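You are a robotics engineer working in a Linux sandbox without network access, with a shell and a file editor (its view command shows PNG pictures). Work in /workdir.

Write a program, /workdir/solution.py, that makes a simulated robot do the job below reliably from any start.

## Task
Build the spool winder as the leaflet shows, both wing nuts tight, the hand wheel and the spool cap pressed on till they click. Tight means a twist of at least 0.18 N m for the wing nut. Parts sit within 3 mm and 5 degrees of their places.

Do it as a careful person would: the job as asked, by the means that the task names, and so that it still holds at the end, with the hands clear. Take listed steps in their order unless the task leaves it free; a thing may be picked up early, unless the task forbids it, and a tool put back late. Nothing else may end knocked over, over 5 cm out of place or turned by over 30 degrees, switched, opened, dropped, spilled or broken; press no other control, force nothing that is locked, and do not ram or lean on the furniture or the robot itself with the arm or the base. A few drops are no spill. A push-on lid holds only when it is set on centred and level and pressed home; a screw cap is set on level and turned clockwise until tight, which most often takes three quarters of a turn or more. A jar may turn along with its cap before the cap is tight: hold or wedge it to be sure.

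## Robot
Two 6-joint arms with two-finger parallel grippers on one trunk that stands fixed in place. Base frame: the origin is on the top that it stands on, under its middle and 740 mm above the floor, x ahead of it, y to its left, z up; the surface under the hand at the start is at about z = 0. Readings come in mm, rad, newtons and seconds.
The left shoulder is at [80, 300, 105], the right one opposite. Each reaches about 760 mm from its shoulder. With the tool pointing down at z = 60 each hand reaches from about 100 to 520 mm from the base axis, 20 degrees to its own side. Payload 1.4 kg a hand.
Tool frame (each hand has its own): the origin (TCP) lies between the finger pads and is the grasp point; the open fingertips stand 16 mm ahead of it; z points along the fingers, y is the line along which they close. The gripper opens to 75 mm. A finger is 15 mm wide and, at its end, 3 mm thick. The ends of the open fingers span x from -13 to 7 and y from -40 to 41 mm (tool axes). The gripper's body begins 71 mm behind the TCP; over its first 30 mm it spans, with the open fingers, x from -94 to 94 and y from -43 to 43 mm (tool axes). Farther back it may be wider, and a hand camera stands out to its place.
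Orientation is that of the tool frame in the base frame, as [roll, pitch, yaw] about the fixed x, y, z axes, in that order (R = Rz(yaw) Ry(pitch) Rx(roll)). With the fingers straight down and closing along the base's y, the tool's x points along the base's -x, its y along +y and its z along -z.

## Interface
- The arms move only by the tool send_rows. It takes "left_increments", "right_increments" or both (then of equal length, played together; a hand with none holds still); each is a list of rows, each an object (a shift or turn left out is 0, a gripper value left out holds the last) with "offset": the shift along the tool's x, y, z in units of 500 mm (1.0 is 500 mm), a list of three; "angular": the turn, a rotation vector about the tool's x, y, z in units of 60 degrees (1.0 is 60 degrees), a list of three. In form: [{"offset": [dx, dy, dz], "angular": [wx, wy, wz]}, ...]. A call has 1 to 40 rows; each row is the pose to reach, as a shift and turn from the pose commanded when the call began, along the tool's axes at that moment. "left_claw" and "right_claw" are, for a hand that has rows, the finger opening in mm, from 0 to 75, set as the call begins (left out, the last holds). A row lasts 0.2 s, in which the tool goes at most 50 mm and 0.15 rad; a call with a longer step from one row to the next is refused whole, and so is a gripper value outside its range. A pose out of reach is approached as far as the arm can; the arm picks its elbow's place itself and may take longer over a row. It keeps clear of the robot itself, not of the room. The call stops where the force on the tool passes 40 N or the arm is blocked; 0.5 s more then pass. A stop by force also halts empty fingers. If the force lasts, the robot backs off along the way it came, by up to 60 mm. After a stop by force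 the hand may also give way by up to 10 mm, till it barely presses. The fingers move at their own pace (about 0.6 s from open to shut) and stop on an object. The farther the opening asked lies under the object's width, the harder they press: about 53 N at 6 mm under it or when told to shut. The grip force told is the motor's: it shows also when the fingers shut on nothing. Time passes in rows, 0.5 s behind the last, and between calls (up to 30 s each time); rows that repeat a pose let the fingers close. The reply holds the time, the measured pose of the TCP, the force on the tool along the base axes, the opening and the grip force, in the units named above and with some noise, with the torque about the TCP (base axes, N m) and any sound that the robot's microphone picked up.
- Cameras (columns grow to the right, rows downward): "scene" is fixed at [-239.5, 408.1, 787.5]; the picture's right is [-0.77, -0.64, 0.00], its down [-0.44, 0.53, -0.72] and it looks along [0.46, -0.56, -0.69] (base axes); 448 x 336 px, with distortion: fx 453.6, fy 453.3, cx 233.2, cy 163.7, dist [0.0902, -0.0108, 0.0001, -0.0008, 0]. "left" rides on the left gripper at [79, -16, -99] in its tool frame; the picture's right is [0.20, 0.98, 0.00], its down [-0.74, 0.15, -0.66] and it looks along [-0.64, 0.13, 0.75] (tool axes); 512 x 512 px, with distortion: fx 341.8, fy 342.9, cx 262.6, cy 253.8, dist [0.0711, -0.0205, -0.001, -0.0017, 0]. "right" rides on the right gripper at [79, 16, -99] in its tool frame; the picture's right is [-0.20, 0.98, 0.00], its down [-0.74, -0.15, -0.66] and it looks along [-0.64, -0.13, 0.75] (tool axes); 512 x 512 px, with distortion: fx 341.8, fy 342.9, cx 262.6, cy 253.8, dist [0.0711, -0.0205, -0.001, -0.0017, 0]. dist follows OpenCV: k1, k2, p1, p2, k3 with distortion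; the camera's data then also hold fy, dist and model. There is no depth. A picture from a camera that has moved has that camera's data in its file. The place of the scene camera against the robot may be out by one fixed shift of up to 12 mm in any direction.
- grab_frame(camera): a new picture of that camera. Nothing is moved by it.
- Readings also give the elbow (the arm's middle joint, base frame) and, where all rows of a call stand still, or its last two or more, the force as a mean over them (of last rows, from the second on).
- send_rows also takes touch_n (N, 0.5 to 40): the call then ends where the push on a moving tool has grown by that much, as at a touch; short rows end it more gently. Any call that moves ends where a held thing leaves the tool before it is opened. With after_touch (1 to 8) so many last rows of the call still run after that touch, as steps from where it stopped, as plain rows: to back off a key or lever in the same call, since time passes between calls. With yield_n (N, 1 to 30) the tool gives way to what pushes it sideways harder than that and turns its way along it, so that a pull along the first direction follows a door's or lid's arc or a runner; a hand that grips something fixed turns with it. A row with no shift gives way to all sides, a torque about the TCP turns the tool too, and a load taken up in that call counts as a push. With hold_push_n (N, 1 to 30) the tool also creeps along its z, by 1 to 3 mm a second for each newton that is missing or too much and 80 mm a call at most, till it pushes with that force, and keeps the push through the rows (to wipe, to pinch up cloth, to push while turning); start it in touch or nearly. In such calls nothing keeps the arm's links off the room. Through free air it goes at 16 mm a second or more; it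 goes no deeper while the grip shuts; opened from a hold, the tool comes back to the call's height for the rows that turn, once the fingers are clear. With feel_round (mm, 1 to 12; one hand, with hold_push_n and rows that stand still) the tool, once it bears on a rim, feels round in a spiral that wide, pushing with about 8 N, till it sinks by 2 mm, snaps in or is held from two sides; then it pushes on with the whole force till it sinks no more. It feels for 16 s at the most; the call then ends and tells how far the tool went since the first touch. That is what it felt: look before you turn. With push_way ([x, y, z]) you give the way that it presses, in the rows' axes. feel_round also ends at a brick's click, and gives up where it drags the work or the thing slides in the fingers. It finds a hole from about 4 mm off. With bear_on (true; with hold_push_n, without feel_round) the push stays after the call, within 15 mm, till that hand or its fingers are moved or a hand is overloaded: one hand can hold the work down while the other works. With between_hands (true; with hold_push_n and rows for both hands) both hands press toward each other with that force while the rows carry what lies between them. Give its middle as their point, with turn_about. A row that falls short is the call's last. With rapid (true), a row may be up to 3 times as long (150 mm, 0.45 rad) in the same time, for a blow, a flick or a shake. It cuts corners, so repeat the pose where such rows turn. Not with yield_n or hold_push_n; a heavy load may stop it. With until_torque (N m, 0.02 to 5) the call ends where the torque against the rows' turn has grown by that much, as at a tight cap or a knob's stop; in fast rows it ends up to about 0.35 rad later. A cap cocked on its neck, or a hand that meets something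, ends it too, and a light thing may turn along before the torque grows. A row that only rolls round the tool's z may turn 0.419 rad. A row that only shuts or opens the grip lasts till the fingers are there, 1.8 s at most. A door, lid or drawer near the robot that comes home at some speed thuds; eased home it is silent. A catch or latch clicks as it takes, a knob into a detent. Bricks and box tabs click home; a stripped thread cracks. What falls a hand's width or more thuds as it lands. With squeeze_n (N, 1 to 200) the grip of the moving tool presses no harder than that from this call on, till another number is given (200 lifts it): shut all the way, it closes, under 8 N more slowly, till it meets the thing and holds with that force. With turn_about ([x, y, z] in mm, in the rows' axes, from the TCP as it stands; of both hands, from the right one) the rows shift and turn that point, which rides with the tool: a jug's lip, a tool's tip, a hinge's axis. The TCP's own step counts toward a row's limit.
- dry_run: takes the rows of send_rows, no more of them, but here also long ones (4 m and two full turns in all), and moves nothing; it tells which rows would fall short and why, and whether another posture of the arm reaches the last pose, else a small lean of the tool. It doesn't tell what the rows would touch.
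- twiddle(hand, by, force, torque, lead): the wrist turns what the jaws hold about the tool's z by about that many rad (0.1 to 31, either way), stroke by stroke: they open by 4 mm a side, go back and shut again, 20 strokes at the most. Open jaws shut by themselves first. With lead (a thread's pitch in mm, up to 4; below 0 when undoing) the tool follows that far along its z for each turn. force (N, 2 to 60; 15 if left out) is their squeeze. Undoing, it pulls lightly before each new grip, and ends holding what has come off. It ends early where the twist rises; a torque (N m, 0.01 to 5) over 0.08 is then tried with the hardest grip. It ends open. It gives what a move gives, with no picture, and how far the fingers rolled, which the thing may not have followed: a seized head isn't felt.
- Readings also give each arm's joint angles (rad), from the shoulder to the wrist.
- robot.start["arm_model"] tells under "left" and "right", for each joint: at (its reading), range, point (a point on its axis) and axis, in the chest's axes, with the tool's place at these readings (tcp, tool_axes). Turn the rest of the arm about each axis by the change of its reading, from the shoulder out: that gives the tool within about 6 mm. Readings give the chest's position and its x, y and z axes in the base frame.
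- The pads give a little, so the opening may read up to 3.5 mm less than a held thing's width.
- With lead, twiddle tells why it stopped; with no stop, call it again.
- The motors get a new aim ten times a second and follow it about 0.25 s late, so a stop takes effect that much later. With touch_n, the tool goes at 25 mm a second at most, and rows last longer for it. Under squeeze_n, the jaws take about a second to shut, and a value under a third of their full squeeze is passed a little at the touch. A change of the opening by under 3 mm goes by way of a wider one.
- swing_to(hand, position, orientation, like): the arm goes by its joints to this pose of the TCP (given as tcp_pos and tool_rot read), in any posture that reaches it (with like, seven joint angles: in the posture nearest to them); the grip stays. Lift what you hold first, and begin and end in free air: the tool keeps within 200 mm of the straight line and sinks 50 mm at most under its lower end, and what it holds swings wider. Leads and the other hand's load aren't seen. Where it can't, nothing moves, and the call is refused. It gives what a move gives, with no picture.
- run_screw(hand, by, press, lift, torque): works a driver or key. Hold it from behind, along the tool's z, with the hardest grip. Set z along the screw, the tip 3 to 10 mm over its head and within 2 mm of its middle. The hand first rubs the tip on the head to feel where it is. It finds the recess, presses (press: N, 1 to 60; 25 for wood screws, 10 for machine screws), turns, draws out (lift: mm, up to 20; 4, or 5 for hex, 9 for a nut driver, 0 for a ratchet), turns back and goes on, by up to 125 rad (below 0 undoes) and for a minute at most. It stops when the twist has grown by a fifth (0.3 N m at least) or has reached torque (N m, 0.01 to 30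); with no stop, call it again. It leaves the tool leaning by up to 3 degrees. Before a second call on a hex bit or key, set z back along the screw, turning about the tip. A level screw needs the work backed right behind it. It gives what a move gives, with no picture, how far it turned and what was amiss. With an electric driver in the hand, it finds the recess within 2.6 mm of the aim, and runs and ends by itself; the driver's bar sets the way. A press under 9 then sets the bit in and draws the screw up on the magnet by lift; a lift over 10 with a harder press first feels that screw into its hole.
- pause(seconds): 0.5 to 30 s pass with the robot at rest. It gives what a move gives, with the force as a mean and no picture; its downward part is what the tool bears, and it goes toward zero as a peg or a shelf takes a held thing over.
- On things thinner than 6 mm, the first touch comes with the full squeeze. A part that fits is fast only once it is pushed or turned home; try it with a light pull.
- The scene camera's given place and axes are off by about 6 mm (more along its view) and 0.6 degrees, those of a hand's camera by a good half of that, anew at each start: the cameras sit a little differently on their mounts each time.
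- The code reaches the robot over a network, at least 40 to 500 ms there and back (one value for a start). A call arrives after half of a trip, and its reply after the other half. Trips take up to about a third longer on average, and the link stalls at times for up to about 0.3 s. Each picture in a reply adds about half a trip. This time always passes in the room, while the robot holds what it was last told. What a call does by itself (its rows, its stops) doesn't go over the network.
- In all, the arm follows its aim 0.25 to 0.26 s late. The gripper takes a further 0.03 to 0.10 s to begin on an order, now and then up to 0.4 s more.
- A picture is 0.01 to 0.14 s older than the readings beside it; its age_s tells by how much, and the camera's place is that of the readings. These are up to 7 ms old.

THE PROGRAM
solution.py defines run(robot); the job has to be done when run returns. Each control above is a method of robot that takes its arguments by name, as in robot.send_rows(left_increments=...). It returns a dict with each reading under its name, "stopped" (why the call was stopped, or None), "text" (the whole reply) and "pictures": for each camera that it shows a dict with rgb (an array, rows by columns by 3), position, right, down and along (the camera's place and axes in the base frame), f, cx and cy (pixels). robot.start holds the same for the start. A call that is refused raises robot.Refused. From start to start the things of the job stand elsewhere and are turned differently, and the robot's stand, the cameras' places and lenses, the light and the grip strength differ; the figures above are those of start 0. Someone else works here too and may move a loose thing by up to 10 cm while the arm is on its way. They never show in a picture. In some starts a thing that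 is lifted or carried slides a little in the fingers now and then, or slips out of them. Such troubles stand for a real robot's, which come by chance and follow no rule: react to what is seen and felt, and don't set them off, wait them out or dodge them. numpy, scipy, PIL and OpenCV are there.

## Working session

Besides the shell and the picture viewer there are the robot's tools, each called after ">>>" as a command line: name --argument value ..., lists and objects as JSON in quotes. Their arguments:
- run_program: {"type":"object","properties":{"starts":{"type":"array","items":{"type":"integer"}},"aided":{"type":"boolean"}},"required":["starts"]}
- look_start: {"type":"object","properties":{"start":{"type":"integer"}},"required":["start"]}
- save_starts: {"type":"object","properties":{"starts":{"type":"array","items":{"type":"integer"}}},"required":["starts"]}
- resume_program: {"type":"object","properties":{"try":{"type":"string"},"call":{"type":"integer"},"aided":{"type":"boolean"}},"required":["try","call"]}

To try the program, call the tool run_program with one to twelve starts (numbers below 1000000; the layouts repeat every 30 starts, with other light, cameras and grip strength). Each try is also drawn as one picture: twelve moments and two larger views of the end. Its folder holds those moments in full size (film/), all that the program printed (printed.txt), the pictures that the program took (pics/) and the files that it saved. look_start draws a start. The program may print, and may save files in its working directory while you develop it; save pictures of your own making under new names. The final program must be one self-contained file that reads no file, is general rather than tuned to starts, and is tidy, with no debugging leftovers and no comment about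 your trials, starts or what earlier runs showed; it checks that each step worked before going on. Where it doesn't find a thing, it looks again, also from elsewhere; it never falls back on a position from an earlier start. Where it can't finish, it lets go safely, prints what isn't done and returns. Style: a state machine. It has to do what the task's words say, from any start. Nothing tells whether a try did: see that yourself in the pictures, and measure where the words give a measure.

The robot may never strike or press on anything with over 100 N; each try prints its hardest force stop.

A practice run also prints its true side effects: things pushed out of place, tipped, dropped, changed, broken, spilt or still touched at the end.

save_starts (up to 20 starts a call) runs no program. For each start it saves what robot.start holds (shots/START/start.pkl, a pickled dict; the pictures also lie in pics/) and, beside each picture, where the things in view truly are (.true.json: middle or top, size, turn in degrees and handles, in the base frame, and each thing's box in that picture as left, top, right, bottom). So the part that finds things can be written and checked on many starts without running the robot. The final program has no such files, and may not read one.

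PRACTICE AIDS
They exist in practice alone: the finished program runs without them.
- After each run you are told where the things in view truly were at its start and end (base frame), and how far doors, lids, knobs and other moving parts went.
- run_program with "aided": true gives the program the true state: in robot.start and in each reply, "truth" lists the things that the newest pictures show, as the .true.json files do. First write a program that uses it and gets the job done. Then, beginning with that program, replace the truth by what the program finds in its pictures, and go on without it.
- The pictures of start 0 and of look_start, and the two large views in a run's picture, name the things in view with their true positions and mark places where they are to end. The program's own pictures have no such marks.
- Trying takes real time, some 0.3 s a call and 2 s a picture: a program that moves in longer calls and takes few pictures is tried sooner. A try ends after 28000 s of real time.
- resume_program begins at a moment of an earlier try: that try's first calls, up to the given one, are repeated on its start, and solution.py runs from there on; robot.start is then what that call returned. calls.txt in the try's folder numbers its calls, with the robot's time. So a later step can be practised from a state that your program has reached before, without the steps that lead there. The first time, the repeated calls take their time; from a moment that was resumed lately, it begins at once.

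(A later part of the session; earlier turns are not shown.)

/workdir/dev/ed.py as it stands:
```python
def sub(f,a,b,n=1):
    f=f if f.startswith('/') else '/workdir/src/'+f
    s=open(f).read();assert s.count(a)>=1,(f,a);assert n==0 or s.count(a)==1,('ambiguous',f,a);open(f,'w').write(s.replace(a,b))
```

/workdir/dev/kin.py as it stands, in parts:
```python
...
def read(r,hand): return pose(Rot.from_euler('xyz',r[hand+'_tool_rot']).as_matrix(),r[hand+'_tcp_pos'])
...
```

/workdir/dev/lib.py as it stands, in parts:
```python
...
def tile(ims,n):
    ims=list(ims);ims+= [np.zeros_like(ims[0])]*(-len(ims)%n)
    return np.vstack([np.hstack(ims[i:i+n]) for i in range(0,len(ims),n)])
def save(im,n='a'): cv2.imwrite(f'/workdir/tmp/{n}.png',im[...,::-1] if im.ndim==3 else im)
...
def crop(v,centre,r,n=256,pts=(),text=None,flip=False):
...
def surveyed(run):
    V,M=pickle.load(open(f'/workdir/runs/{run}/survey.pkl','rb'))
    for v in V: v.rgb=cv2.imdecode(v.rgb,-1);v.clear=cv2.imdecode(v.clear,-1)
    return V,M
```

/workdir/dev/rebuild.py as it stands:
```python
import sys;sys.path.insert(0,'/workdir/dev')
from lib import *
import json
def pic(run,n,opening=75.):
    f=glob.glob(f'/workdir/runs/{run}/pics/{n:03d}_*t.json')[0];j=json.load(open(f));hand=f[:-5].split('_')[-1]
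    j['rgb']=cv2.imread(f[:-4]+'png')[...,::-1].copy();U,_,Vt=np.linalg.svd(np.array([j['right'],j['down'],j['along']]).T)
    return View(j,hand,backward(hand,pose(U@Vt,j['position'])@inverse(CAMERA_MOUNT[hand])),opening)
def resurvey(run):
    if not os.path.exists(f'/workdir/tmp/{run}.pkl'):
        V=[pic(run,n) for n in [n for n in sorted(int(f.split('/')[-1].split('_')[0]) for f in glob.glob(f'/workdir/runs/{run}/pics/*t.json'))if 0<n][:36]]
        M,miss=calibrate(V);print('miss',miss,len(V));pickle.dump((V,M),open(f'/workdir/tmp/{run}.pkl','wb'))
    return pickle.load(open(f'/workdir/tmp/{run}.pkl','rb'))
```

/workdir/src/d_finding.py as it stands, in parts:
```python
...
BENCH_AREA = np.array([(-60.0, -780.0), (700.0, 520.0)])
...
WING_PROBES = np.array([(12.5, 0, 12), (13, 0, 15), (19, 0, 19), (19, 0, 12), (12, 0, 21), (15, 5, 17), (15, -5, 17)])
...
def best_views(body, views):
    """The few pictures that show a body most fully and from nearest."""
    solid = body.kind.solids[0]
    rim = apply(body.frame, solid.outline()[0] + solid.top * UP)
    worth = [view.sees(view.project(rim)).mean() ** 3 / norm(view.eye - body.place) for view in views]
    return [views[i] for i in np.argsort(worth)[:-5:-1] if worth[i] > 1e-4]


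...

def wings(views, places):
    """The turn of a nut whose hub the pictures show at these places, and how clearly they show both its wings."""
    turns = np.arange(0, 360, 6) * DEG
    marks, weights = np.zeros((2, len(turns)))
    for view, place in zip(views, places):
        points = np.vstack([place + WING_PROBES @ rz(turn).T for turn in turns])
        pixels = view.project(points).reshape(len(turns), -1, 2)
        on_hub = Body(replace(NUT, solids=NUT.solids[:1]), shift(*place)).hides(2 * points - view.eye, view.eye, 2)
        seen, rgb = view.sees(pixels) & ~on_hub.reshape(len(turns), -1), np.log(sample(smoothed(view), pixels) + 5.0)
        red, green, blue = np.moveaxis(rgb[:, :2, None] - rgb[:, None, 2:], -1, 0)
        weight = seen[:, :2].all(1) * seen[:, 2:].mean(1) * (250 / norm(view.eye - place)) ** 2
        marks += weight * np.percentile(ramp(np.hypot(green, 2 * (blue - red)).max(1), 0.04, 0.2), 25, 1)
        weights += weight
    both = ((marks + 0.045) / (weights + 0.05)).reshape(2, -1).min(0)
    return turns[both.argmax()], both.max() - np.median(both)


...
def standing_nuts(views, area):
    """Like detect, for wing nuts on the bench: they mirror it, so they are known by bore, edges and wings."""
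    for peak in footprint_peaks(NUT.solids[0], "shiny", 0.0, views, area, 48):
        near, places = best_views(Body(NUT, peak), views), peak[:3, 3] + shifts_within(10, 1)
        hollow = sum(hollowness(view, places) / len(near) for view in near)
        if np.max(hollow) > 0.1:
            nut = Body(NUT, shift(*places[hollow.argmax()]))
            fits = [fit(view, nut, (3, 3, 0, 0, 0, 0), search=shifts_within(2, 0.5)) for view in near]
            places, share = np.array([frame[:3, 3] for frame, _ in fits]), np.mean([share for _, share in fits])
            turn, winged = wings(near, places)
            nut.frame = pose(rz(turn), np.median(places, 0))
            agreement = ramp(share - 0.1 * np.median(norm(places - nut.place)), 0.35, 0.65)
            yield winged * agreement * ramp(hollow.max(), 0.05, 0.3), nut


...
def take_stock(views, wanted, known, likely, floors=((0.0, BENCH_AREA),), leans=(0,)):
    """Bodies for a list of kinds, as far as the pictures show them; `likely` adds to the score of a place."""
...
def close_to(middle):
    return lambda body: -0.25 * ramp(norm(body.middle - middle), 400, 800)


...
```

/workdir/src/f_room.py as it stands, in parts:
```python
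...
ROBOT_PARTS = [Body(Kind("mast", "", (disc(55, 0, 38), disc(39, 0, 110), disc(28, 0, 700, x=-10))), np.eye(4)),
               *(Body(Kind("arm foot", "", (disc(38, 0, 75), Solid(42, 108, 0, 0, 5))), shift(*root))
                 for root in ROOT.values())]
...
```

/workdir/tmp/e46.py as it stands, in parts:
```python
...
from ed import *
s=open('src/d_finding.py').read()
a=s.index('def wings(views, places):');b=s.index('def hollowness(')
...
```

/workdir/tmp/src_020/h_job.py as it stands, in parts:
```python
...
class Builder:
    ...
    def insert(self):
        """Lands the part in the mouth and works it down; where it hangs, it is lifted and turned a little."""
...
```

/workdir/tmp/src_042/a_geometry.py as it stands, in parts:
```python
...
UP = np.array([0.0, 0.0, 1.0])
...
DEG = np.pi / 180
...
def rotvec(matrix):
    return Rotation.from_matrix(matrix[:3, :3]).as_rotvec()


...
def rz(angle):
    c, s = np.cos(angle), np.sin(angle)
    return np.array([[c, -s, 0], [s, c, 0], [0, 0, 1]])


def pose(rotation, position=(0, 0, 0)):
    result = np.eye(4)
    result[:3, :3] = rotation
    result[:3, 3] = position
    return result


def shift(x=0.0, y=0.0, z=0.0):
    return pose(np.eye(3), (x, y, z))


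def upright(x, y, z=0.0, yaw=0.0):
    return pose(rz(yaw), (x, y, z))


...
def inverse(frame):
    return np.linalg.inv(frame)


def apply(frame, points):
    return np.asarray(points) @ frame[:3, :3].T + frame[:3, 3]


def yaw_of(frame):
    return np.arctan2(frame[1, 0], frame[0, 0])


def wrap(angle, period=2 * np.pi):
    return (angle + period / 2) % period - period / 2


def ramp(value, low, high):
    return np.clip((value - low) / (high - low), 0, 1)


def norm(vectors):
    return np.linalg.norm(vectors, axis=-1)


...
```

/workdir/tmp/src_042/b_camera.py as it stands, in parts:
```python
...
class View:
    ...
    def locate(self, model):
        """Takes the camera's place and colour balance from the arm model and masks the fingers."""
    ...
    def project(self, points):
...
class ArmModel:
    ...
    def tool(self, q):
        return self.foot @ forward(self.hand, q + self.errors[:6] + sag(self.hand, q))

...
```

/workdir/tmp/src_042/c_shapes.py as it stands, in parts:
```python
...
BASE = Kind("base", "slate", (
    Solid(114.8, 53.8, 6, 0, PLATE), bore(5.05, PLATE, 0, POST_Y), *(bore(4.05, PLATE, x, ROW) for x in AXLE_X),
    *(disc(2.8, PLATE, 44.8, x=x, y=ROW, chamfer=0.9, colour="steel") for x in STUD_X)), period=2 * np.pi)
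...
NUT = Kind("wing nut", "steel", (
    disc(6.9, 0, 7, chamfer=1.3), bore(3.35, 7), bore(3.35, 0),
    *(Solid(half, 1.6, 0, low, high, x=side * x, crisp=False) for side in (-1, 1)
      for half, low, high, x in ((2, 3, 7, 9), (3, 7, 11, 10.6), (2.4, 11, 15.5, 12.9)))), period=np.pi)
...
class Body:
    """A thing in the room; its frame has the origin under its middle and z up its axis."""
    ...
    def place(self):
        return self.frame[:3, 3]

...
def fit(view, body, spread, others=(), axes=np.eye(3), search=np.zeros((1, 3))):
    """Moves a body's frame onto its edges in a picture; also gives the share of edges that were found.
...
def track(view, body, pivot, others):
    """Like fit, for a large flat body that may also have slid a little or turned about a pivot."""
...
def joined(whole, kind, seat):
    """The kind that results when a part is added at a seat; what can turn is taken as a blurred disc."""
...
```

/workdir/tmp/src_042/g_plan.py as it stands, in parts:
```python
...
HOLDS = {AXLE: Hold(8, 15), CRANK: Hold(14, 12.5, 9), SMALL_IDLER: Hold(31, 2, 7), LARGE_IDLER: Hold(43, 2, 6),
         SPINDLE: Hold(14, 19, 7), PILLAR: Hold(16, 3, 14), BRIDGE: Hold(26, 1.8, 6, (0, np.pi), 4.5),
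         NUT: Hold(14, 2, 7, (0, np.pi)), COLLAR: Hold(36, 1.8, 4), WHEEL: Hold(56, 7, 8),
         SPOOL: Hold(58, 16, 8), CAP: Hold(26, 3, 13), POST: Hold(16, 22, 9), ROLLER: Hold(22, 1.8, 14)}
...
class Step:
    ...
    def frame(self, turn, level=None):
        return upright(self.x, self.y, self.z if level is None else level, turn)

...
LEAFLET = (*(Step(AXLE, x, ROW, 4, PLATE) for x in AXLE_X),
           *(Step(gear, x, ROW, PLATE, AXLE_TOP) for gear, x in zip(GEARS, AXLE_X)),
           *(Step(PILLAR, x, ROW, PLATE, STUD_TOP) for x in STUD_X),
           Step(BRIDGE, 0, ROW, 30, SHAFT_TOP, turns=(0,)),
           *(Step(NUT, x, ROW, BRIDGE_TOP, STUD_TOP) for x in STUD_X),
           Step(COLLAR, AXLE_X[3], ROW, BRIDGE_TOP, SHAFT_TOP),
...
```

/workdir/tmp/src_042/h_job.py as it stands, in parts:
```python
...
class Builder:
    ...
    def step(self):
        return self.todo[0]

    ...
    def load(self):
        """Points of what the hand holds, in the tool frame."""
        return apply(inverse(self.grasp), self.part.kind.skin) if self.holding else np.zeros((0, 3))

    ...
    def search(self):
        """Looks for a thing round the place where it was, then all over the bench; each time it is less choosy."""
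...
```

```bash
cd /workdir; cat > tmp/r13.py <<'E'
import sys;sys.path.insert(0,'/workdir/dev')
from rebuild import *
ims=[]
for run in ('041_start30026','039_start126','037_start9023','040_start160'):
    V,M=resurvey(run) if run[:3] in('037','041','042') else surveyed(run)
    H=sorted(standing_nuts(V,BENCH_AREA),key=lambda h:-h[0])[:4]
    print(run,[(round(float(s),2),*b.place[:2].round().tolist(),round(yaw_of(b.frame)/DEG)) for s,b in H],[round(yaw_of(f)/DEG) for n,f,*_ in pickle.load(open(f'tmp/st_{run}.pkl','rb')) if n=='wing nut'])
    for s,b in H[:3]:
        r=[crop(v,b.middle,30*342/norm(v.eye-b.middle),120,[v.project(apply(b.frame,WING_PROBES))],text='%.2f'%s) for v in best_views(b,V)];ims+=r+[r[0]*0]*(4-len(r))
save(tile(ims,12),'b')
E
cat > tmp/r14.py <<'E'
import sys;sys.path.insert(0,'/workdir/dev')
from rebuild import *
run='042_start48029';V,M=resurvey(run)
import cv2
ims=[]
for n in (398,403,416,420,425,430,433,438,446,449,453,459,467,471,474,512,517,520):
    v=pic(run,n,14.);v.locate(M[v.hand]);print(n,v.tool[:3,3],v.tool[:3,2],round(yaw_of(v.tool)/DEG))
    ims.append(crop(v,apply(v.tool,(0,0,14.)),55,250,text=str(n),flip=True))
save(tile(ims,6))
E
(python3 tmp/r13.py > tmp/o1 & python3 tmp/r14.py; wait); cat tmp/o1
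```

```text
398 [390.78 210.49  59.57] [ 0.15 -0.08 -0.99] 153
403 [363.74 -18.19  74.33] [ 0.17  0.   -0.99] 177
416 [365.79 -17.23  61.97] [ 0.17  0.   -0.99] 178
420 [365.33 -17.6   60.96] [ 0.17  0.01 -0.99] 178
425 [366.13 -18.68  73.19] [ 0.17  0.04 -0.98] -167
430 [366.05 -16.91  61.92] [ 0.16  0.04 -0.99] -167
433 [365.49 -17.03  60.96] [ 0.16  0.05 -0.99] -167
438 [363.11 -17.22  72.25] [ 0.29  0.08 -0.95] -167
446 [365.15 -17.31  64.55] [ 0.3   0.07 -0.95] -167
449 [362.94 -17.28  62.1 ] [ 0.29  0.08 -0.95] -167
453 [365.47 -13.32  62.24] [-0.03 -0.3  -0.95] 84
459 [355.25 -14.39  75.86] [ 0.29  0.   -0.96] 179
467 [362.86 -14.68  65.63] [ 0.3  -0.   -0.95] 179
471 [362.68 -15.61  61.76] [ 0.3   0.   -0.96] 179
474 [366.17 -13.09  62.04] [-0.1  -0.28 -0.96] 69
512 [322.81 -57.1   74.95] [ 0.26 -0.02 -0.97] 176
517 [321.5  -57.74  61.86] [ 0.25 -0.02 -0.97] 175
520 [325.91 -54.92  62.53] [-0.11 -0.25 -0.96] 65
041_start30026 [(0.82, 166.0, -29.0, 144), (0.79, 399.0, -200.0, 96), (0.13, 62.0, 361.0, 72), (0.13, 54.0, -269.0, 24)] [140, 20]
039_start126 [(0.86, 359.0, -9.0, 126), (0.63, 467.0, -185.0, 96), (0.12, 53.0, -270.0, 24), (0.04, 52.0, -366.0, 18)] [120, 0]
037_start9023 [(0.83, 432.0, 116.0, 48), (0.79, 112.0, -740.0, 114), (0.72, 454.0, -59.0, 150), (0.19, 96.0, -300.0, 108)] [160, 60]
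040_start160 [(0.96, 421.0, 184.0, 36), (0.82, 414.0, 259.0, 126), (0.59, 601.0, -664.0, 96), (0.37, 50.0, -332.0, 126)] [127, 33]
```

View /workdir/tmp/b.png

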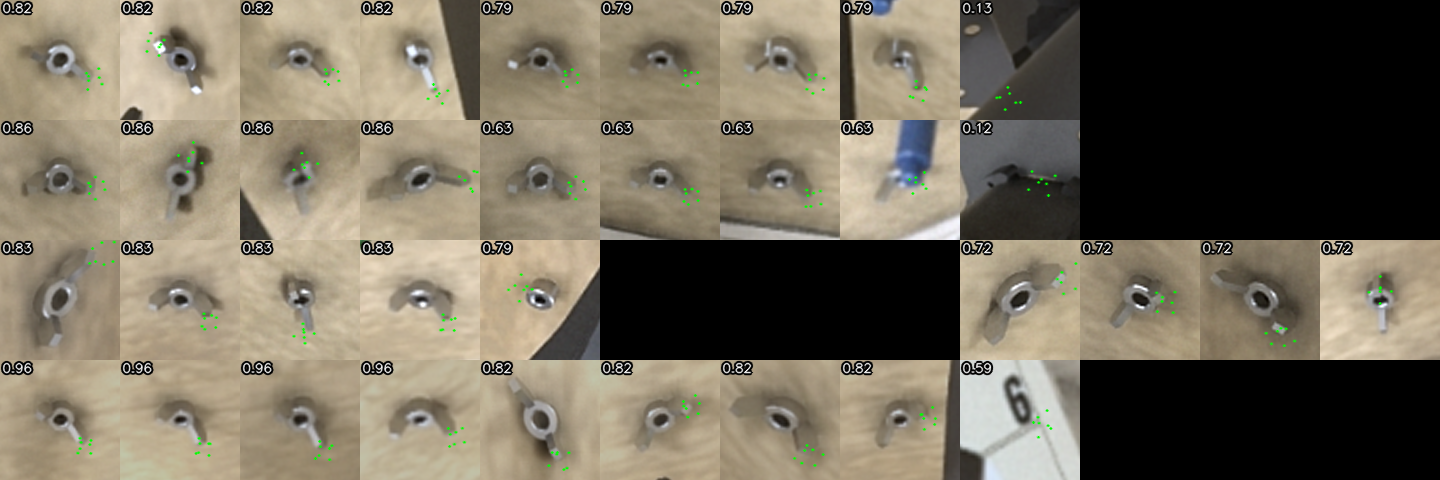

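View /workdir/tmp/a.png

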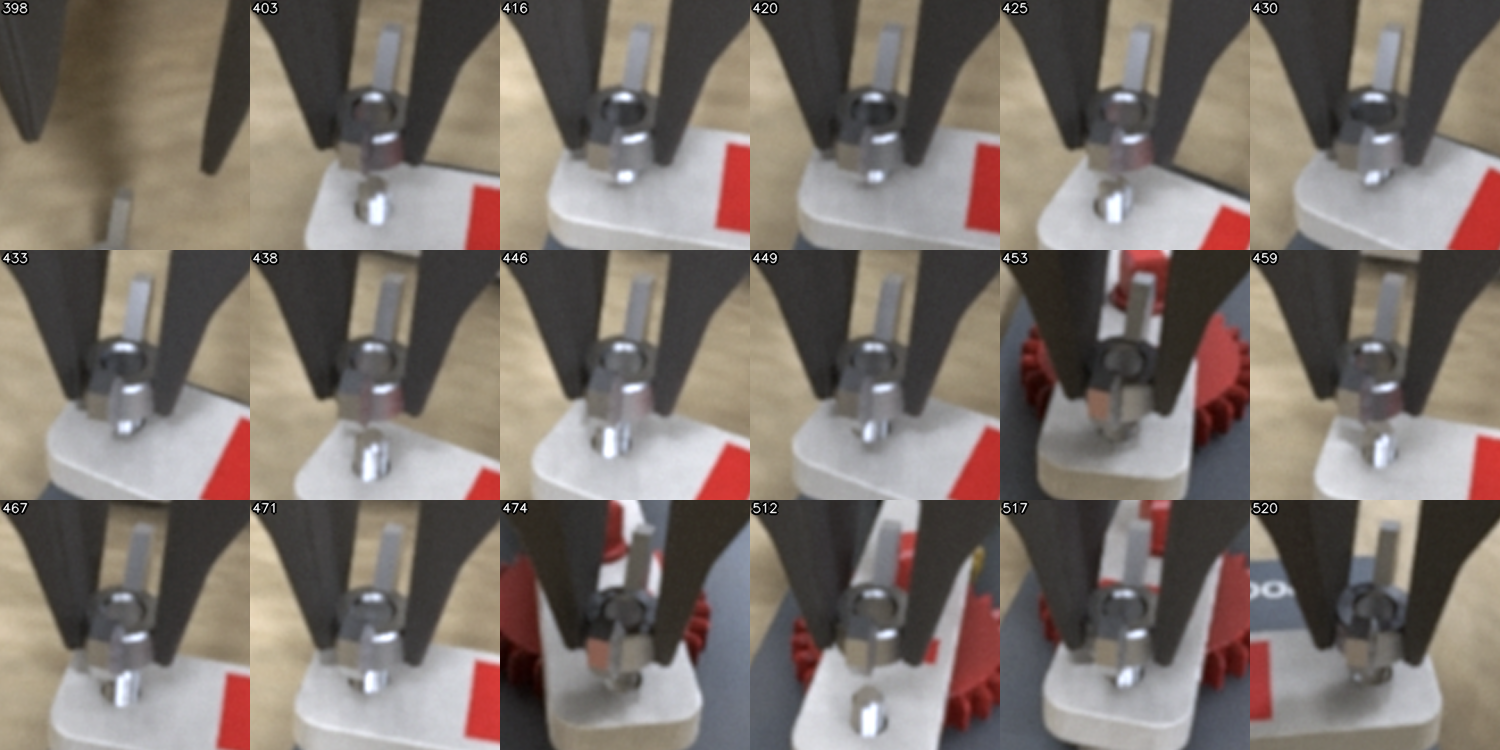

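```bash
cd /workdir; cat > tmp/e47.py <<'E'
import sys,re;sys.path.insert(0,'/workdir/dev')
from ed import *
sub('d_finding.py','(marks + 0.045)','(marks + 0.035)')
sub('d_finding.py','''            yield winged * agreement * ramp(hollow.max(), 0.05, 0.3), nut''','''            yield winged * agreement * ramp(hollow.max(), 0.05, 0.3) * ramp(len(near), -1, 3), nut''')
E
python3 tmp/e47.py; sed -n 1,50p src/g_plan.py
cat > tmp/r15.py <<'E'
import sys;sys.path.insert(0,'/workdir/dev')
from rebuild import *
run='042_start48029';V,M=resurvey(run)
kind=BASE
for s in LEAFLET[:11]: kind=joined(kind,s.kind,s.frame(0))
base=take_stock(V,[BASE],ROBOT_PARTS,close_to((300,-150,0)),((0.,np.array([[150,-300],[550,100.]])),))[0];base.kind=kind;step=LEAFLET[11];print(base.place,yaw_of(base.frame)/DEG)
g=None
for n in (403,406,410,416,420,425,430,433,438,446,449,453,459,467,471,474):
    v=pic(run,n,12.);v.locate(M[v.hand])
    if g is None:
        G=sorted(HOLDS[NUT].grasps(NUT) if hasattr(HOLDS[NUT],'grasps') and 0 else [],key=lambda g:0)
        p=apply(v.tool,16*UP)-2.5*UP;g=inverse(upright(*p,yaw_of(v.tool)))@v.tool
    b=Body(NUT,v.tool@inverse(g));seat=apply(base.frame,(step.x,step.y,0))
    base.frame,sh=track(v,base,seat,[b])
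    before=apply(inverse(base.frame),b.place)-(step.x,step.y,step.mouth)
    axes = rz(yaw_of(v.tool @ pose(rz(np.pi / 2))) - np.pi / 2)
    out=[]
    for dz in (-2,0,2):
        f,s=fit(v,Body(NUT,shift(z=dz)@b.frame),(1,.4,.4,.003,.04,0),axes=axes,search=np.outer(np.arange(-5,5.1,.5),(1,0,0)));out.append('%s %.1f %.2f'%((f[:3,3]-b.place)@axes,(rotvec(f@inverse(b.frame))@axes)[1]/DEG,s))
    print(n,'base',apply(base.frame,(step.x,step.y,0)),round(yaw_of(base.frame)/DEG,1),round(sh,2),'off',before@base.frame[:3,:3].T@axes,'lean %.1f'%(np.arccos(min(1,b.frame[2,2]))/DEG),*out,sep=' | ')
E
python3 tmp/r15.py
```

```text
# ---------------------------------------------------------------- the leaflet, and how to hold each part

TILTS = tuple(np.array([10, 0, 18, 26, -10, 33, -17, 40, -24, 46, -30, -36]) * DEG)
STEEP = 20 * DEG        # beyond this tilt the camera cannot tell well enough how a part sits in the fingers
DETOUR = 6.0            # cost of putting a part down on the way to its seat


@dataclass(frozen=True)
class Hold:
    """Where the fingers take a part: its width there, and the height down to which they reach.

    To get the part out of a corner, the hand may lean sideways by `cant` degrees and keep `aside` by some mm.
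    """
    width: float
    low: float
    cant: float = 0.0
    turns: tuple = ANY_TURN
    aside: float = 0.0

    def tool(self, turn, tilt, cant=0.0):
        """The tool in the frame of the part; a leaning finger grips near its lower corner."""
        x, y = 3 * np.clip(tilt / (20 * DEG), -1, 1), self.aside * np.sign(cant)
        low = max(self.low, 1.5 + abs(cant) * (self.wide / 2 + abs(y)))
        return pose(grip(turn, tilt, cant), (low + (5.5 - abs(x)) * np.sin(abs(tilt))) * UP) @ shift(-x, -y, -16)

    def above(self, kind, tool):
        """The shift from the grasp to where the hand first looks; a hand that leans back or aside comes in aslant."""
        way = UP - tool[2, 1] * tool[:3, 1] if tool[2, 0] < 0.2 else tool[:3, 2]
        return max(42, kind.height - self.low + 10) * way / way[2]

    @property
    def wide(self):
        return min(self.width + 14, FULLY_OPEN)

    @property
    def loose(self):
        return self.width + 9


@dataclass(frozen=True)
class LyingHold(Hold):
    """Takes a part that lies as in the frame `rest`, at the level `low` along its axis."""
    rest: np.ndarray = None

    def tool(self, turn, tilt, cant=0.0):
        tip = pose(grip(turn, tilt, cant), apply(self.rest, self.low * UP)) @ shift(-self.aside, 0, 4)
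        tip[2, 3] = max(tip[2, 3], 0.5 + 5.5 * np.sin(abs(tilt)) + abs(cant) * self.wide / 2)
        return inverse(self.rest) @ tip @ shift(z=-16)


[ 343.5 -117.5    0. ] -92.40000000000002
403 | base | [366.46 -18.26   0.12] | -92.1 | 0.73 | off | [-0.03  0.09 11.14] | lean 0.0 | [-0.29  0.02 -2.08] 1.2 0.54 | [-1.37 -0.04  0.05] -1.1 0.50 | [-1.3  -0.48  1.98] -1.3 0.68
406 | base | [366.86 -18.2    0.1 ] | -92.0 | 0.78 | off | [ 1.4  -0.46  0.51] | lean 0.3 | [ 1.88  0.07 -1.99] 0.7 0.58 | [-1.28 -0.    0.07] -1.5 0.50 | [-1.41 -0.05  2.04] -1.7 0.74
410 | base | [368.06 -16.07   0.26] | -91.7 | 0.77 | off | [ 0.59 -0.24 -1.36] | lean 0.1 | [ 1.98  0.08 -1.97] 0.1 0.72 | [-0.03 -0.16 -0.05] 0.3 0.73 | [-2.47 -0.19  1.96] 1.5 0.60
416 | base | [367.73 -16.78   0.27] | -91.8 | 0.72 | off | [ 0.88 -0.34 -1.37] | lean 0.2 | [-0.38  0.12 -2.02] 1.2 0.70 | [-0.08 -0.13 -0.04] 0.5 0.70 | [-3.49 -0.14  2.02] -0.7 0.47
420 | base | [366.95 -17.05  -0.47] | -91.9 | 0.74 | off | [ 1.14 -0.42 -1.64] | lean 0.2 | [-0.3   0.18 -1.99] 1.2 0.71 | [-0.03 -0.18 -0.04] 0.4 0.70 | [-3.53 -0.06  2.04] -0.8 0.56
425 | base | [367.89 -16.64   0.07] | -91.8 | 0.77 | off | [ 0.71 -1.55 10.07] | lean 0.4 | [ 1.93  0.   -1.98] 0.0 0.67 | [-0.4   0.01 -0.02] 1.2 0.55 | [-1.36 -0.28  2.03] -1.6 0.75
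430 | base | [367.59 -16.65   0.49] | -91.9 | 0.68 | off | [ 1.25  0.15 -1.64] | lean 0.3 | [ 1.94  0.02 -1.99] 0.3 0.67 | [-0.44  0.01  0.  ] 1.2 0.62 | [-3.29 -0.02  2.05] -0.3 0.55
433 | base | [366.9  -17.03  -0.13] | -91.9 | 0.64 | off | [ 1.39  0.46 -1.98] | lean 0.0 | [-0.42  0.02 -2.03] 1.5 0.60 | [-0.43 -0.04 -0.01] 1.1 0.69 | [-3.34 -0.04  2.06] -0.8 0.52
438 | base | [367.28 -16.5    0.44] | -91.9 | 0.71 | off | [0.99 0.38 9.27] | lean 7.7 | [-0.16 -0.13 -2.07] 0.5 0.56 | [-1.66 -0.11  0.09] -1.2 0.48 | [-4.18 -0.18  2.03] -1.1 0.47
446 | base | [367.08 -15.73   0.12] | -91.2 | 0.75 | off | [ 3.08 -1.08  1.92] | lean 8.1 | [ 1.25  0.14 -1.86] -1.3 0.45 | [-1.38 -0.03  0.05] -1.1 0.45 | [-4.13 -0.16  2.02] -0.8 0.45
449 | base | [366.6  -16.28  -0.25] | -91.2 | 0.77 | off | [ 1.39 -0.01 -0.2 ] | lean 7.6 | [ 1.2   0.13 -1.89] -1.1 0.39 | [-1.29 -0.05  0.06] -1.2 0.44 | [-3.97  0.19  2.03] 0.4 0.43
453 | base | [365.5  -16.17   0.12] | -90.9 | 0.71 | off | [ 2.24 -0.19 -0.44] | lean 7.6 | [ 2.89  0.33 -1.89] -1.0 0.50 | [-0.02  0.22  0.06] -0.9 0.57 | [-2.38  0.03  2.07] -1.9 0.58
459 | base | [366.66 -15.02   0.23] | -90.9 | 0.83 | off | [-6.36  0.56 13.04] | lean 7.3 | [ 2.56  0.02 -1.97] 0.6 0.59 | [ 0.08 -0.22 -0.04] 0.8 0.56 | [-1.84 -0.44  2.01] -1.2 0.77
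467 | base | [366.76 -14.94   0.05] | -91.0 | 0.83 | off | [1.36 0.21 3.05] | lean 7.9 | [ 1.52  0.01 -1.96] -1.1 0.45 | [-0.59  0.24 -0.  ] 1.5 0.61 | [-1.98 -0.18  2.04] -1.3 0.77
471 | base | [365.63 -15.27  -0.47] | -91.0 | 0.77 | off | [ 2.2  -0.29 -0.34] | lean 7.5 | [ 1.22  0.03 -1.91] -0.8 0.42 | [-1.27 -0.14  0.03] -0.8 0.45 | [-3.98 -0.16  1.94] -0.3 0.50
474 | base | [364.95 -15.67  -0.  ] | -90.6 | 0.73 | off | [ 2.19  0.37 -0.51] | lean 7.6 | [ 3.17  0.06 -1.89] -1.4 0.61 | [ 0.68 -0.24  0.05] -1.3 0.62 | [-1.77 -0.4   2.02] -1.1 0.69
```

```bash
cd /workdir; ls runs/038_start90; f=$(grep -l "gap" runs/038_start90/*.txt | head -1); grep -n -A14 "== wing nut" $f | head -40; cat > tmp/r16.py <<'E'
import glob,re,numpy as np
rows=[];th=[]
for f in glob.glob('runs/03[3689]_start*/*.txt')+glob.glob('runs/040_start*/*.txt'):
    if 'calls' in f: continue
    kind=None;g=[];L=open(f).read().split('\n')
    for i,l in enumerate(L):
        m=re.search(r'== (.*?) (left|right)',l)
        if m: kind=m.group(1);g=[]
        m=re.search(r'miss .* gap (\S+)',l)
        if m: g.append(float(m.group(1)))
        if re.search(r'landed',l) and g:
            bad=False;T=[]
            for l2 in L[i+1:i+40]:
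                if 'thread [' in l2: T.append(round(float(np.hypot(*map(float,re.search(r'\[(.*)\]',l2).group(1).split()[:2]))),1))
                if 'SETBACK' in l2: bad='beside' in l2 or 'go down' in l2;break
                if 'VERIFY' in l2 or 'straddle' in l2: break
            rows.append((kind=='wing nut',g[0],min(g),bad));g=[]
            if T: th.append(T)
R=np.array(rows,float);print(len(R),np.percentile(R[:,1],[1,5,25,50,75,95]),np.percentile(R[:,2],[1,5,25,50,75,95]))
for nut in (0,1):
    for lo,hi in ((-9,1),(1,2),(2,3),(3,4),(4,5),(5,20)):
        s=R[(R[:,0]==nut)&(R[:,2]>=lo)&(R[:,2]<hi)];print(nut,lo,hi,len(s),int(s[:,3].sum()))
print('first',np.sort([t[0] for t in th])[::-1][:30]);print('second',sorted([t for t in th if len(t)>1],key=lambda t:-t[1])[:14],len(th))
E
python3 tmp/r16.py
```

```text
calls.txt
cp_00_align_c85_t104.1.pkl
cp_00_choose_c74_t56.2.pkl
cp_01_choose_c130_t201.3.pkl
cp_01_choose_c160_t292.8.pkl
cp_01_choose_c164_t319.4.pkl
cp_01_choose_c168_t343.9.pkl
cp_01_choose_c172_t369.7.pkl
cp_01_choose_c182_t405.3.pkl
cp_01_choose_c193_t451.8.pkl
cp_01_choose_c203_t488.3.pkl
cp_01_choose_c208_t522.3.pkl
cp_01_choose_c212_t546.9.pkl
cp_01_choose_c222_t577.5.pkl
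cp_01_choose_c226_t602.7.pkl
cp_01_choose_c230_t611.6.pkl
cp_01_choose_c234_t641.6.pkl
cp_01_choose_c244_t681.4.pkl
cp_01_choose_c248_t709.7.pkl
cp_01_choose_c258_t750.1.pkl
cp_01_choose_c269_t801.2.pkl
cp_01_choose_c279_t844.8.pkl
cp_01_choose_c290_t894.3.pkl
cp_01_choose_c300_t936.1.pkl
cp_01_choose_c304_t967.2.pkl
cp_01_choose_c308_t992.0.pkl
cp_01_choose_c313_t1021.5.pkl
cp_01_choose_c324_t1065.0.pkl
cp_01_choose_c335_t1109.2.pkl
cp_01_choose_c340_t1141.2.pkl
cp_01_choose_c344_t1162.8.pkl
cp_01_choose_c348_t1187.5.pkl
cp_01_choose_c352_t1211.9.pkl
cp_01_choose_c356_t1236.0.pkl
cp_01_choose_c366_t1271.6.pkl
cp_01_choose_c371_t1305.6.pkl
cp_01_choose_c376_t1324.6.pkl
cp_01_choose_c380_t1333.7.pkl
cp_01_choose_c98_t122.3.pkl
cp_01_recover_c111_t140.7.pkl
cp_01_recover_c129_t170.4.pkl
cp_01_recover_c138_t222.7.pkl
cp_01_recover_c159_t267.6.pkl
cp_01_recover_c177_t397.9.pkl
cp_01_recover_c188_t444.2.pkl
cp_01_recover_c198_t480.7.pkl
cp_01_recover_c217_t569.9.pkl
cp_01_recover_c239_t673.6.pkl
cp_01_recover_c253_t741.8.pkl
cp_01_recover_c264_t793.5.pkl
cp_01_recover_c274_t837.4.pkl
cp_01_recover_c285_t886.8.pkl
cp_01_recover_c295_t928.5.pkl
cp_01_recover_c319_t1057.6.pkl
cp_01_recover_c330_t1101.8.pkl
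cp_01_recover_c361_t1264.3.pkl
cp_01_recover_c384_t1344.5.pkl
film
film.png
k
out.txt
pics
printed.txt
solution.py
survey.pkl
760 [-0.601   1.2195  2.42    3.01    3.6025  4.3605] [-0.8069  0.8985  2.33    2.93    3.49    4.26  ]
0 -9 1 33 1
0 1 2 63 3
0 2 3 261 13
0 3 4 256 10
0 4 5 62 1
0 5 20 4 2
1 -9 1 7 1
1 1 2 8 2
1 2 3 35 9
1 3 4 25 3
1 4 5 6 0
1 5 20 0 0
first [2.3 2.2 2.  2.  1.9 1.8 1.5 1.5 1.4 1.4 1.4 1.2 1.2 1.1 1.1 1.1 1.1 1.1
 1.  1.  1.  1.  1.  0.9 0.9 0.9 0.9 0.8 0.8 0.7]
second [[0.4, 3.7], [0.5, 3.7], [0.2, 1.8], [0.6, 1.2], [0.9, 1.1], [0.3, 1.0, 0.7, 0.3], [0.5, 0.9], [0.7, 0.9], [0.2, 0.9], [1.1, 0.8], [1.1, 0.8], [0.4, 0.7], [0.7, 0.7], [1.0, 0.7, 0.6, 0.3]] 81
```

```bash
cd /workdir; grep -h -B7 -A3 -E "thread \[ *-?(2\.[5-9]|3\.)|thread \[ *\S+ +-?(2\.[5-9]|3\.)" runs/03[3689]_start*/out.txt runs/040_start*/out.txt </dev/null | cut -c1-130 | head -40; cat > tmp/r17.py <<'E'
import sys;sys.path.insert(0,'/workdir/dev')
from lib import *
D=[d for d in sum((pickle.load(open(f'tmp/{i}.pkl','rb')) for i in ('r9_0','r9_1','r11_0','r11_1')),[]) if 'close' in d[0]]
R=[wings(d[3],d[4]) for d in D]
print('close true',np.sort([r[1] for r,d in zip(R,D) if d[1]])[:12],'false',np.array([r[1] for r,d in zip(R,D) if not d[1]]))
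ims=[]
for (t,w),d in sorted([x for x in zip(R,D) if x[1][1]],key=lambda x:-abs(wrap(x[0][0]/DEG-x[1][2][9],180)))[:12]:
    v=d[3][0];p=d[4][0];P=np.array([(13,0,15),(-13,0,15),(10,0,9),(-10,0,9.)]);ims.append(crop(v,p+7*UP,26*342/norm(v.eye-p),240,[v.project(p+P@rz(t).T),v.project(p+P@rz(d[2][9]*DEG).T)],text='%s %.2f s%.2f'%(d[0][9:14],w,d[2][6])))
save(tile(ims,6))
E
python3 tmp/r17.py
```

```text
 726  1265    base [-0.49  0.44 -0.22] yaw -0.02 z -0.16 0.79
 726  1265    in hand [-0.42  0.17  0.93] [ 0.    0.01 -0.  ] 0.64
 726  1265       TRUE [0.79 0.78 6.1 ] yaw -19.0 tilt 0 | mine [-0.37  0.15  6.5 ]
 726  1265 thread [-0.37  0.15  6.5 ]
 730  1271    base [1.88 0.57 0.05] yaw -0.09 z -0.10 0.85
 730  1271    in hand [-3.56  0.02  0.16] [ 0.   -0.01 -0.  ] 0.5
 730  1271       TRUE [-199.47   -0.46    6.1 ] yaw 41.0 tilt 0 | mine [2.16 3.   6.16]
 730  1271 thread [2.16 3.   6.16]
 732  1276 SETBACK start_thread the wing nut is beside its stud
 739  1285    in hand [-0.07  0.15 -0.  ] [ 0.   -0.04 -0.  ] 0.52
 739  1285       TRUE [ 2.59 -0.55 20.1 ] yaw -18.0 tilt 1 | mine [ 0.53  0.61 20.86]
--
 746  1296    base [-0.53 -0.07 -0.3 ] yaw -0.05 z -0.19 0.77
 746  1296    in hand [ 0.38  0.   -1.25] [ 0. -0. -0.] 0.49
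 746  1296       TRUE [ 3.57 -0.72  6.1 ] yaw -18.0 tilt 3 | mine [ 0.08 -0.47  6.5 ]
 746  1296 thread [ 0.08 -0.47  6.5 ]
 750  1303    base [ 0.71  0.71 -0.  ] yaw -0.07 z -0.12 0.85
 750  1303    in hand [-0.16 -0.03  0.96] [ 0.   -0.03 -0.  ] 0.49
 750  1303       TRUE [-0.37 -0.03  6.1 ] yaw -129.0 tilt 0 | mine [2.   3.06 6.15]
 750  1303 thread [2.   3.06 6.15]
 752  1308 SETBACK start_thread the wing nut is beside its stud
 759  1316    in hand [-0.01  0.09 -0.01] [-0.   -0.04  0.  ] 0.62
 759  1316       TRUE [ 1.6  -0.38 21.1 ] yaw -19.0 tilt 1 | mine [-0.28  1.14 22.09]
close true [0.31 0.35 0.39 0.4  0.4  0.43 0.44 0.45 0.47 0.48 0.49 0.5 ] false [0.34 0.16]
```

View /workdir/tmp/a.png

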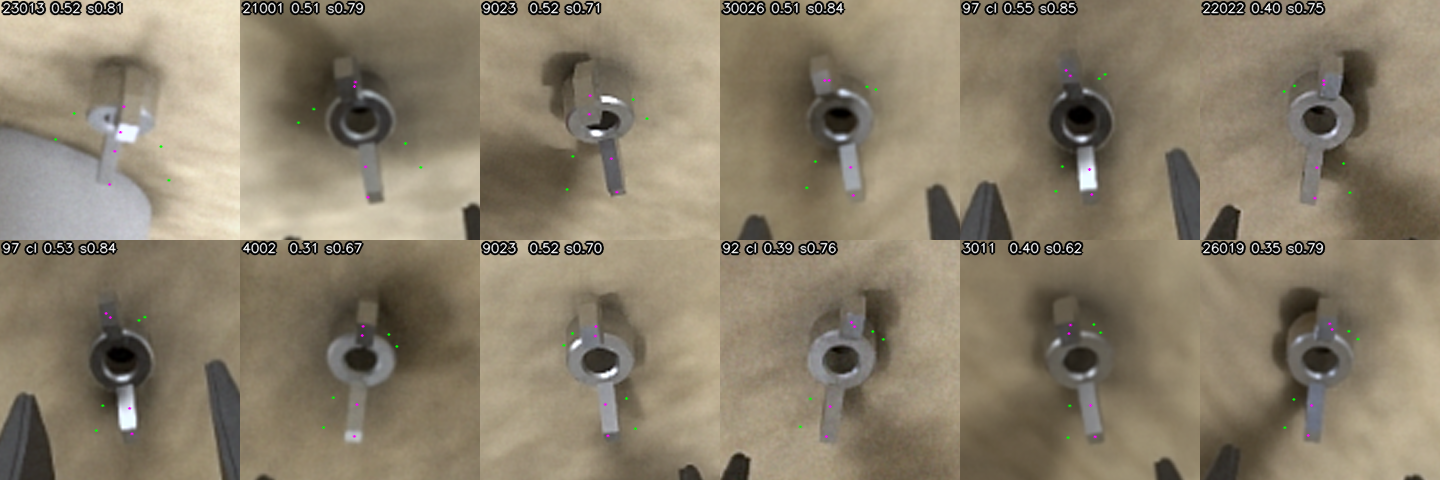

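```bash
cd /workdir; cat > tmp/r18.py <<'E'
import glob,re,numpy as np
o=[]
for f in glob.glob('runs/0*_start*/out.txt'):
    kind=None;L=open(f).read().split('\n')
    for i,l in enumerate(L):
        m=re.search(r'== (.*?) (left|right)',l)
        if m: kind=m.group(1)
        if kind=='wing nut' and 'landed' in l:
            T=[];end=''
            for l2 in L[i-3:i+30]:
                m=re.search(r'TRUE \[(.*?)\]',l2)
                if m:
                    x,y,z=map(float,m.group(1).split());T.append((round(float(np.hypot((x+100)%200-100,y)),1),round(z,1)))
                if 'SETBACK' in l2 or 'regrip seen' in l2: end=l2.split(None,2)[2][:40];break
            T=[t for t in T if t[0]<20]
            if T and max(t[0] for t in T)>1.25: o.append((f.split('/')[1],T,end))
for x in sorted(o): print(*x)
E
python3 tmp/r18.py | tail -40
cat > tmp/e48.py <<'E'
import sys,re;sys.path.insert(0,'/workdir/dev')
from ed import *
sub('d_finding.py','''def wings(views, places):
    """The turn of a nut whose hub the pictures show at these places, and how clearly they show both its wings."""
    turns = np.arange(0, 360, 6) * DEG
''','''def wing_marks(views, places, turns, unseen):
    """For each turn, how clearly pictures show a wing that way on a nut whose hub they show at these places."""
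''')
sub('d_finding.py','''    both = ((marks + 0.035) / (weights + 0.05)).reshape(2, -1).min(0)
    return turns[both.argmax()], both.max() - np.median(both)
''','''    return (marks + 0.05 * unseen) / (weights + 0.05)


def wingless(view, frame):
    """Whether what was taken for a wing nut at this frame is some other bit of steel."""
    turns = yaw_of(frame) + np.add.outer((0, 180), np.arange(-18, 19, 3)).ravel() * DEG
    return wing_marks([view], [frame[:3, 3]], turns, 0.0).max() < 0.5
''')
sub('d_finding.py','''            turn, winged = wings(near, places)
            nut.frame = pose(rz(turn), np.median(places, 0))
            agreement = ramp(share - 0.1 * np.median(norm(places - nut.place)), 0.35, 0.65)
            yield winged * agreement * ramp(hollow.max(), 0.05, 0.3) * ramp(len(near), -1, 3), nut''','''            turns = np.arange(0, 360, 6) * DEG
            wings = wing_marks(near, places, turns, 0.7).reshape(2, -1).min(0)
            nut.frame = pose(rz(turns[wings.argmax()]), np.median(places, 0))
            agreement = ramp(share - 0.1 * np.median(norm(places - nut.place)), 0.35, 0.65) * ramp(len(near), -1, 3)
            yield (wings.max() - np.median(wings)) * agreement * ramp(hollow.max(), 0.05, 0.3), nut''')
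E
python3 tmp/e48.py; cat > tmp/r17.py <<'E'
import sys;sys.path.insert(0,'/workdir/dev')
from lib import *
D=[d for d in sum((pickle.load(open(f'tmp/{i}.pkl','rb')) for i in ('r9_0','r9_1','r11_0','r11_1')),[]) if 'close' in d[0]]
f=lambda d,y:wing_marks(d[3],d[4],(y+np.add.outer((0,180),np.arange(-18,19,3)).ravel())*DEG,0).max()
print(np.sort([f(d,d[2][9]) for d in D if d[1]])[:14],[np.array([f(d,y) for y in range(0,180,15)]) for d in D if not d[1]],[round(yaw_of(d[3][0].tool)/DEG)%180 for d in D if not d[1]])
E
python3 tmp/r17.py
```

```text
020_start23 [(0.7, 5.1), (0.7, 5.1), (0.7, 5.1), (1.5, 4.1), (1.5, 4.1), (0.7, 3.1)] 
020_start26 [(1.6, 5.1), (1.6, 5.1), (0.8, 5.1), (1.6, 4.1), (1.6, 4.1), (1.6, 3.1)] 
024_start11 [(1.5, 6.1), (1.5, 6.1)] regrip seen 5.99 reckoned 5.74 [-0.83 -0
024_start3 [(3.5, 7.1), (9.3, -6.9)] SETBACK regrip the wing nut is not on it
024_start6 [(1.4, 6.1), (1.4, 6.1)] regrip seen 5.69 reckoned 5.74 [-1.   -0
027_start19 [(1.4, 6.1), (1.4, 6.1)] regrip seen 5.62 reckoned 5.74 [0.75 0.9
027_start23 [(1.5, 6.1), (1.5, 6.1)] regrip seen 5.57 reckoned 5.74 [-0.49  0
027_start3 [(3.5, 7.1), (8.5, -5.9)] regrip seen 7.16 reckoned 5.74 [0.3 0.  
027_start3 [(19.3, -27.9)] SETBACK start_thread the wing nut is bes
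027_start3 [(19.3, -27.9)] SETBACK start_thread the wing nut is bes
033_start46 [(1.4, 6.1), (1.4, 6.1), (1.4, 6.1)] regrip seen 6.11 reckoned 5.74 [ 1.37 -1
033_start46 [(2.1, 7.1)] SETBACK start_thread the wing nut is bes
036_start60 [(1.6, 6.1), (1.6, 6.1), (1.6, 6.1)] regrip seen 5.96 reckoned 5.74 [ 1.23 -0
036_start60 [(1.6, 6.1), (1.6, 6.1), (1.6, 6.1)] regrip seen 6.04 reckoned 5.74 [-0.29 -0
036_start62 [(1.7, 7.1), (0.8, 6.1), (0.8, 6.1)] regrip seen 6.45 reckoned 5.74 [0.33 1.1
038_start92 [(1.3, 47.1), (1.3, 0.1)] 
038_start97 [(0.4, 6.1), (1.4, 6.1), (2.8, 50.1)] 
038_start97 [(0.5, 6.1), (0.5, 6.1), (4.6, 22.1)] 
038_start97 [(3.6, 6.1)] SETBACK start_thread the wing nut is bes
038_start97 [(3.6, 6.1), (0.4, 6.1)] SETBACK start_thread the wing nut is bes
040_start153 [(0.4, 6.1), (0.4, 6.1), (2.6, 48.1), (0.3, 0.1)] 
040_start153 [(2.6, 7.1), (0.7, 6.1), (2.0, 21.1), (0.4, 6.1)] 
040_start155 [(0.7, 6.1), (0.7, 6.1), (3.0, 22.1), (0.8, 6.1), (0.8, 6.1)] 
040_start157 [(0.4, 6.1), (0.4, 6.1), (2.8, 50.1), (0.8, 0.1)] 
040_start158 [(0.8, 6.1), (0.8, 6.1), (1.6, 48.1), (1.0, 0.1)] 
040_start158 [(1.4, 6.1)] SETBACK start_thread the wing nut is bes
040_start160 [(1.2, 6.1), (1.2, 6.1), (1.4, 21.1), (0.0, 6.1), (1.0, 6.1)] 
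040_start160 [(2.6, 7.1)] SETBACK start_thread the wing nut is bes
040_start162 [(0.7, 6.1), (0.7, 6.1), (5.7, 21.1)] 
040_start164 [(2.2, 48.1), (0.0, 0.1)] 
040_start165 [(0.8, 6.1), (0.8, 6.1), (1.8, 51.1), (0.9, 0.1)] 
[0.97 0.97 0.97 0.97 0.97 0.97 0.97 0.97 0.97 0.97 0.97 0.97 0.97 0.97] [array([0.16, 0.64, 0.64, 0.64, 0.11, 0.24, 0.24, 0.95, 0.98, 0.98, 0.9 , 0.16]), array([0.23, 0.23, 0.19, 0.  , 0.1 , 0.1 , 0.81, 0.81, 0.25, 0.18, 0.18, 0.16])] [80, 67]
```

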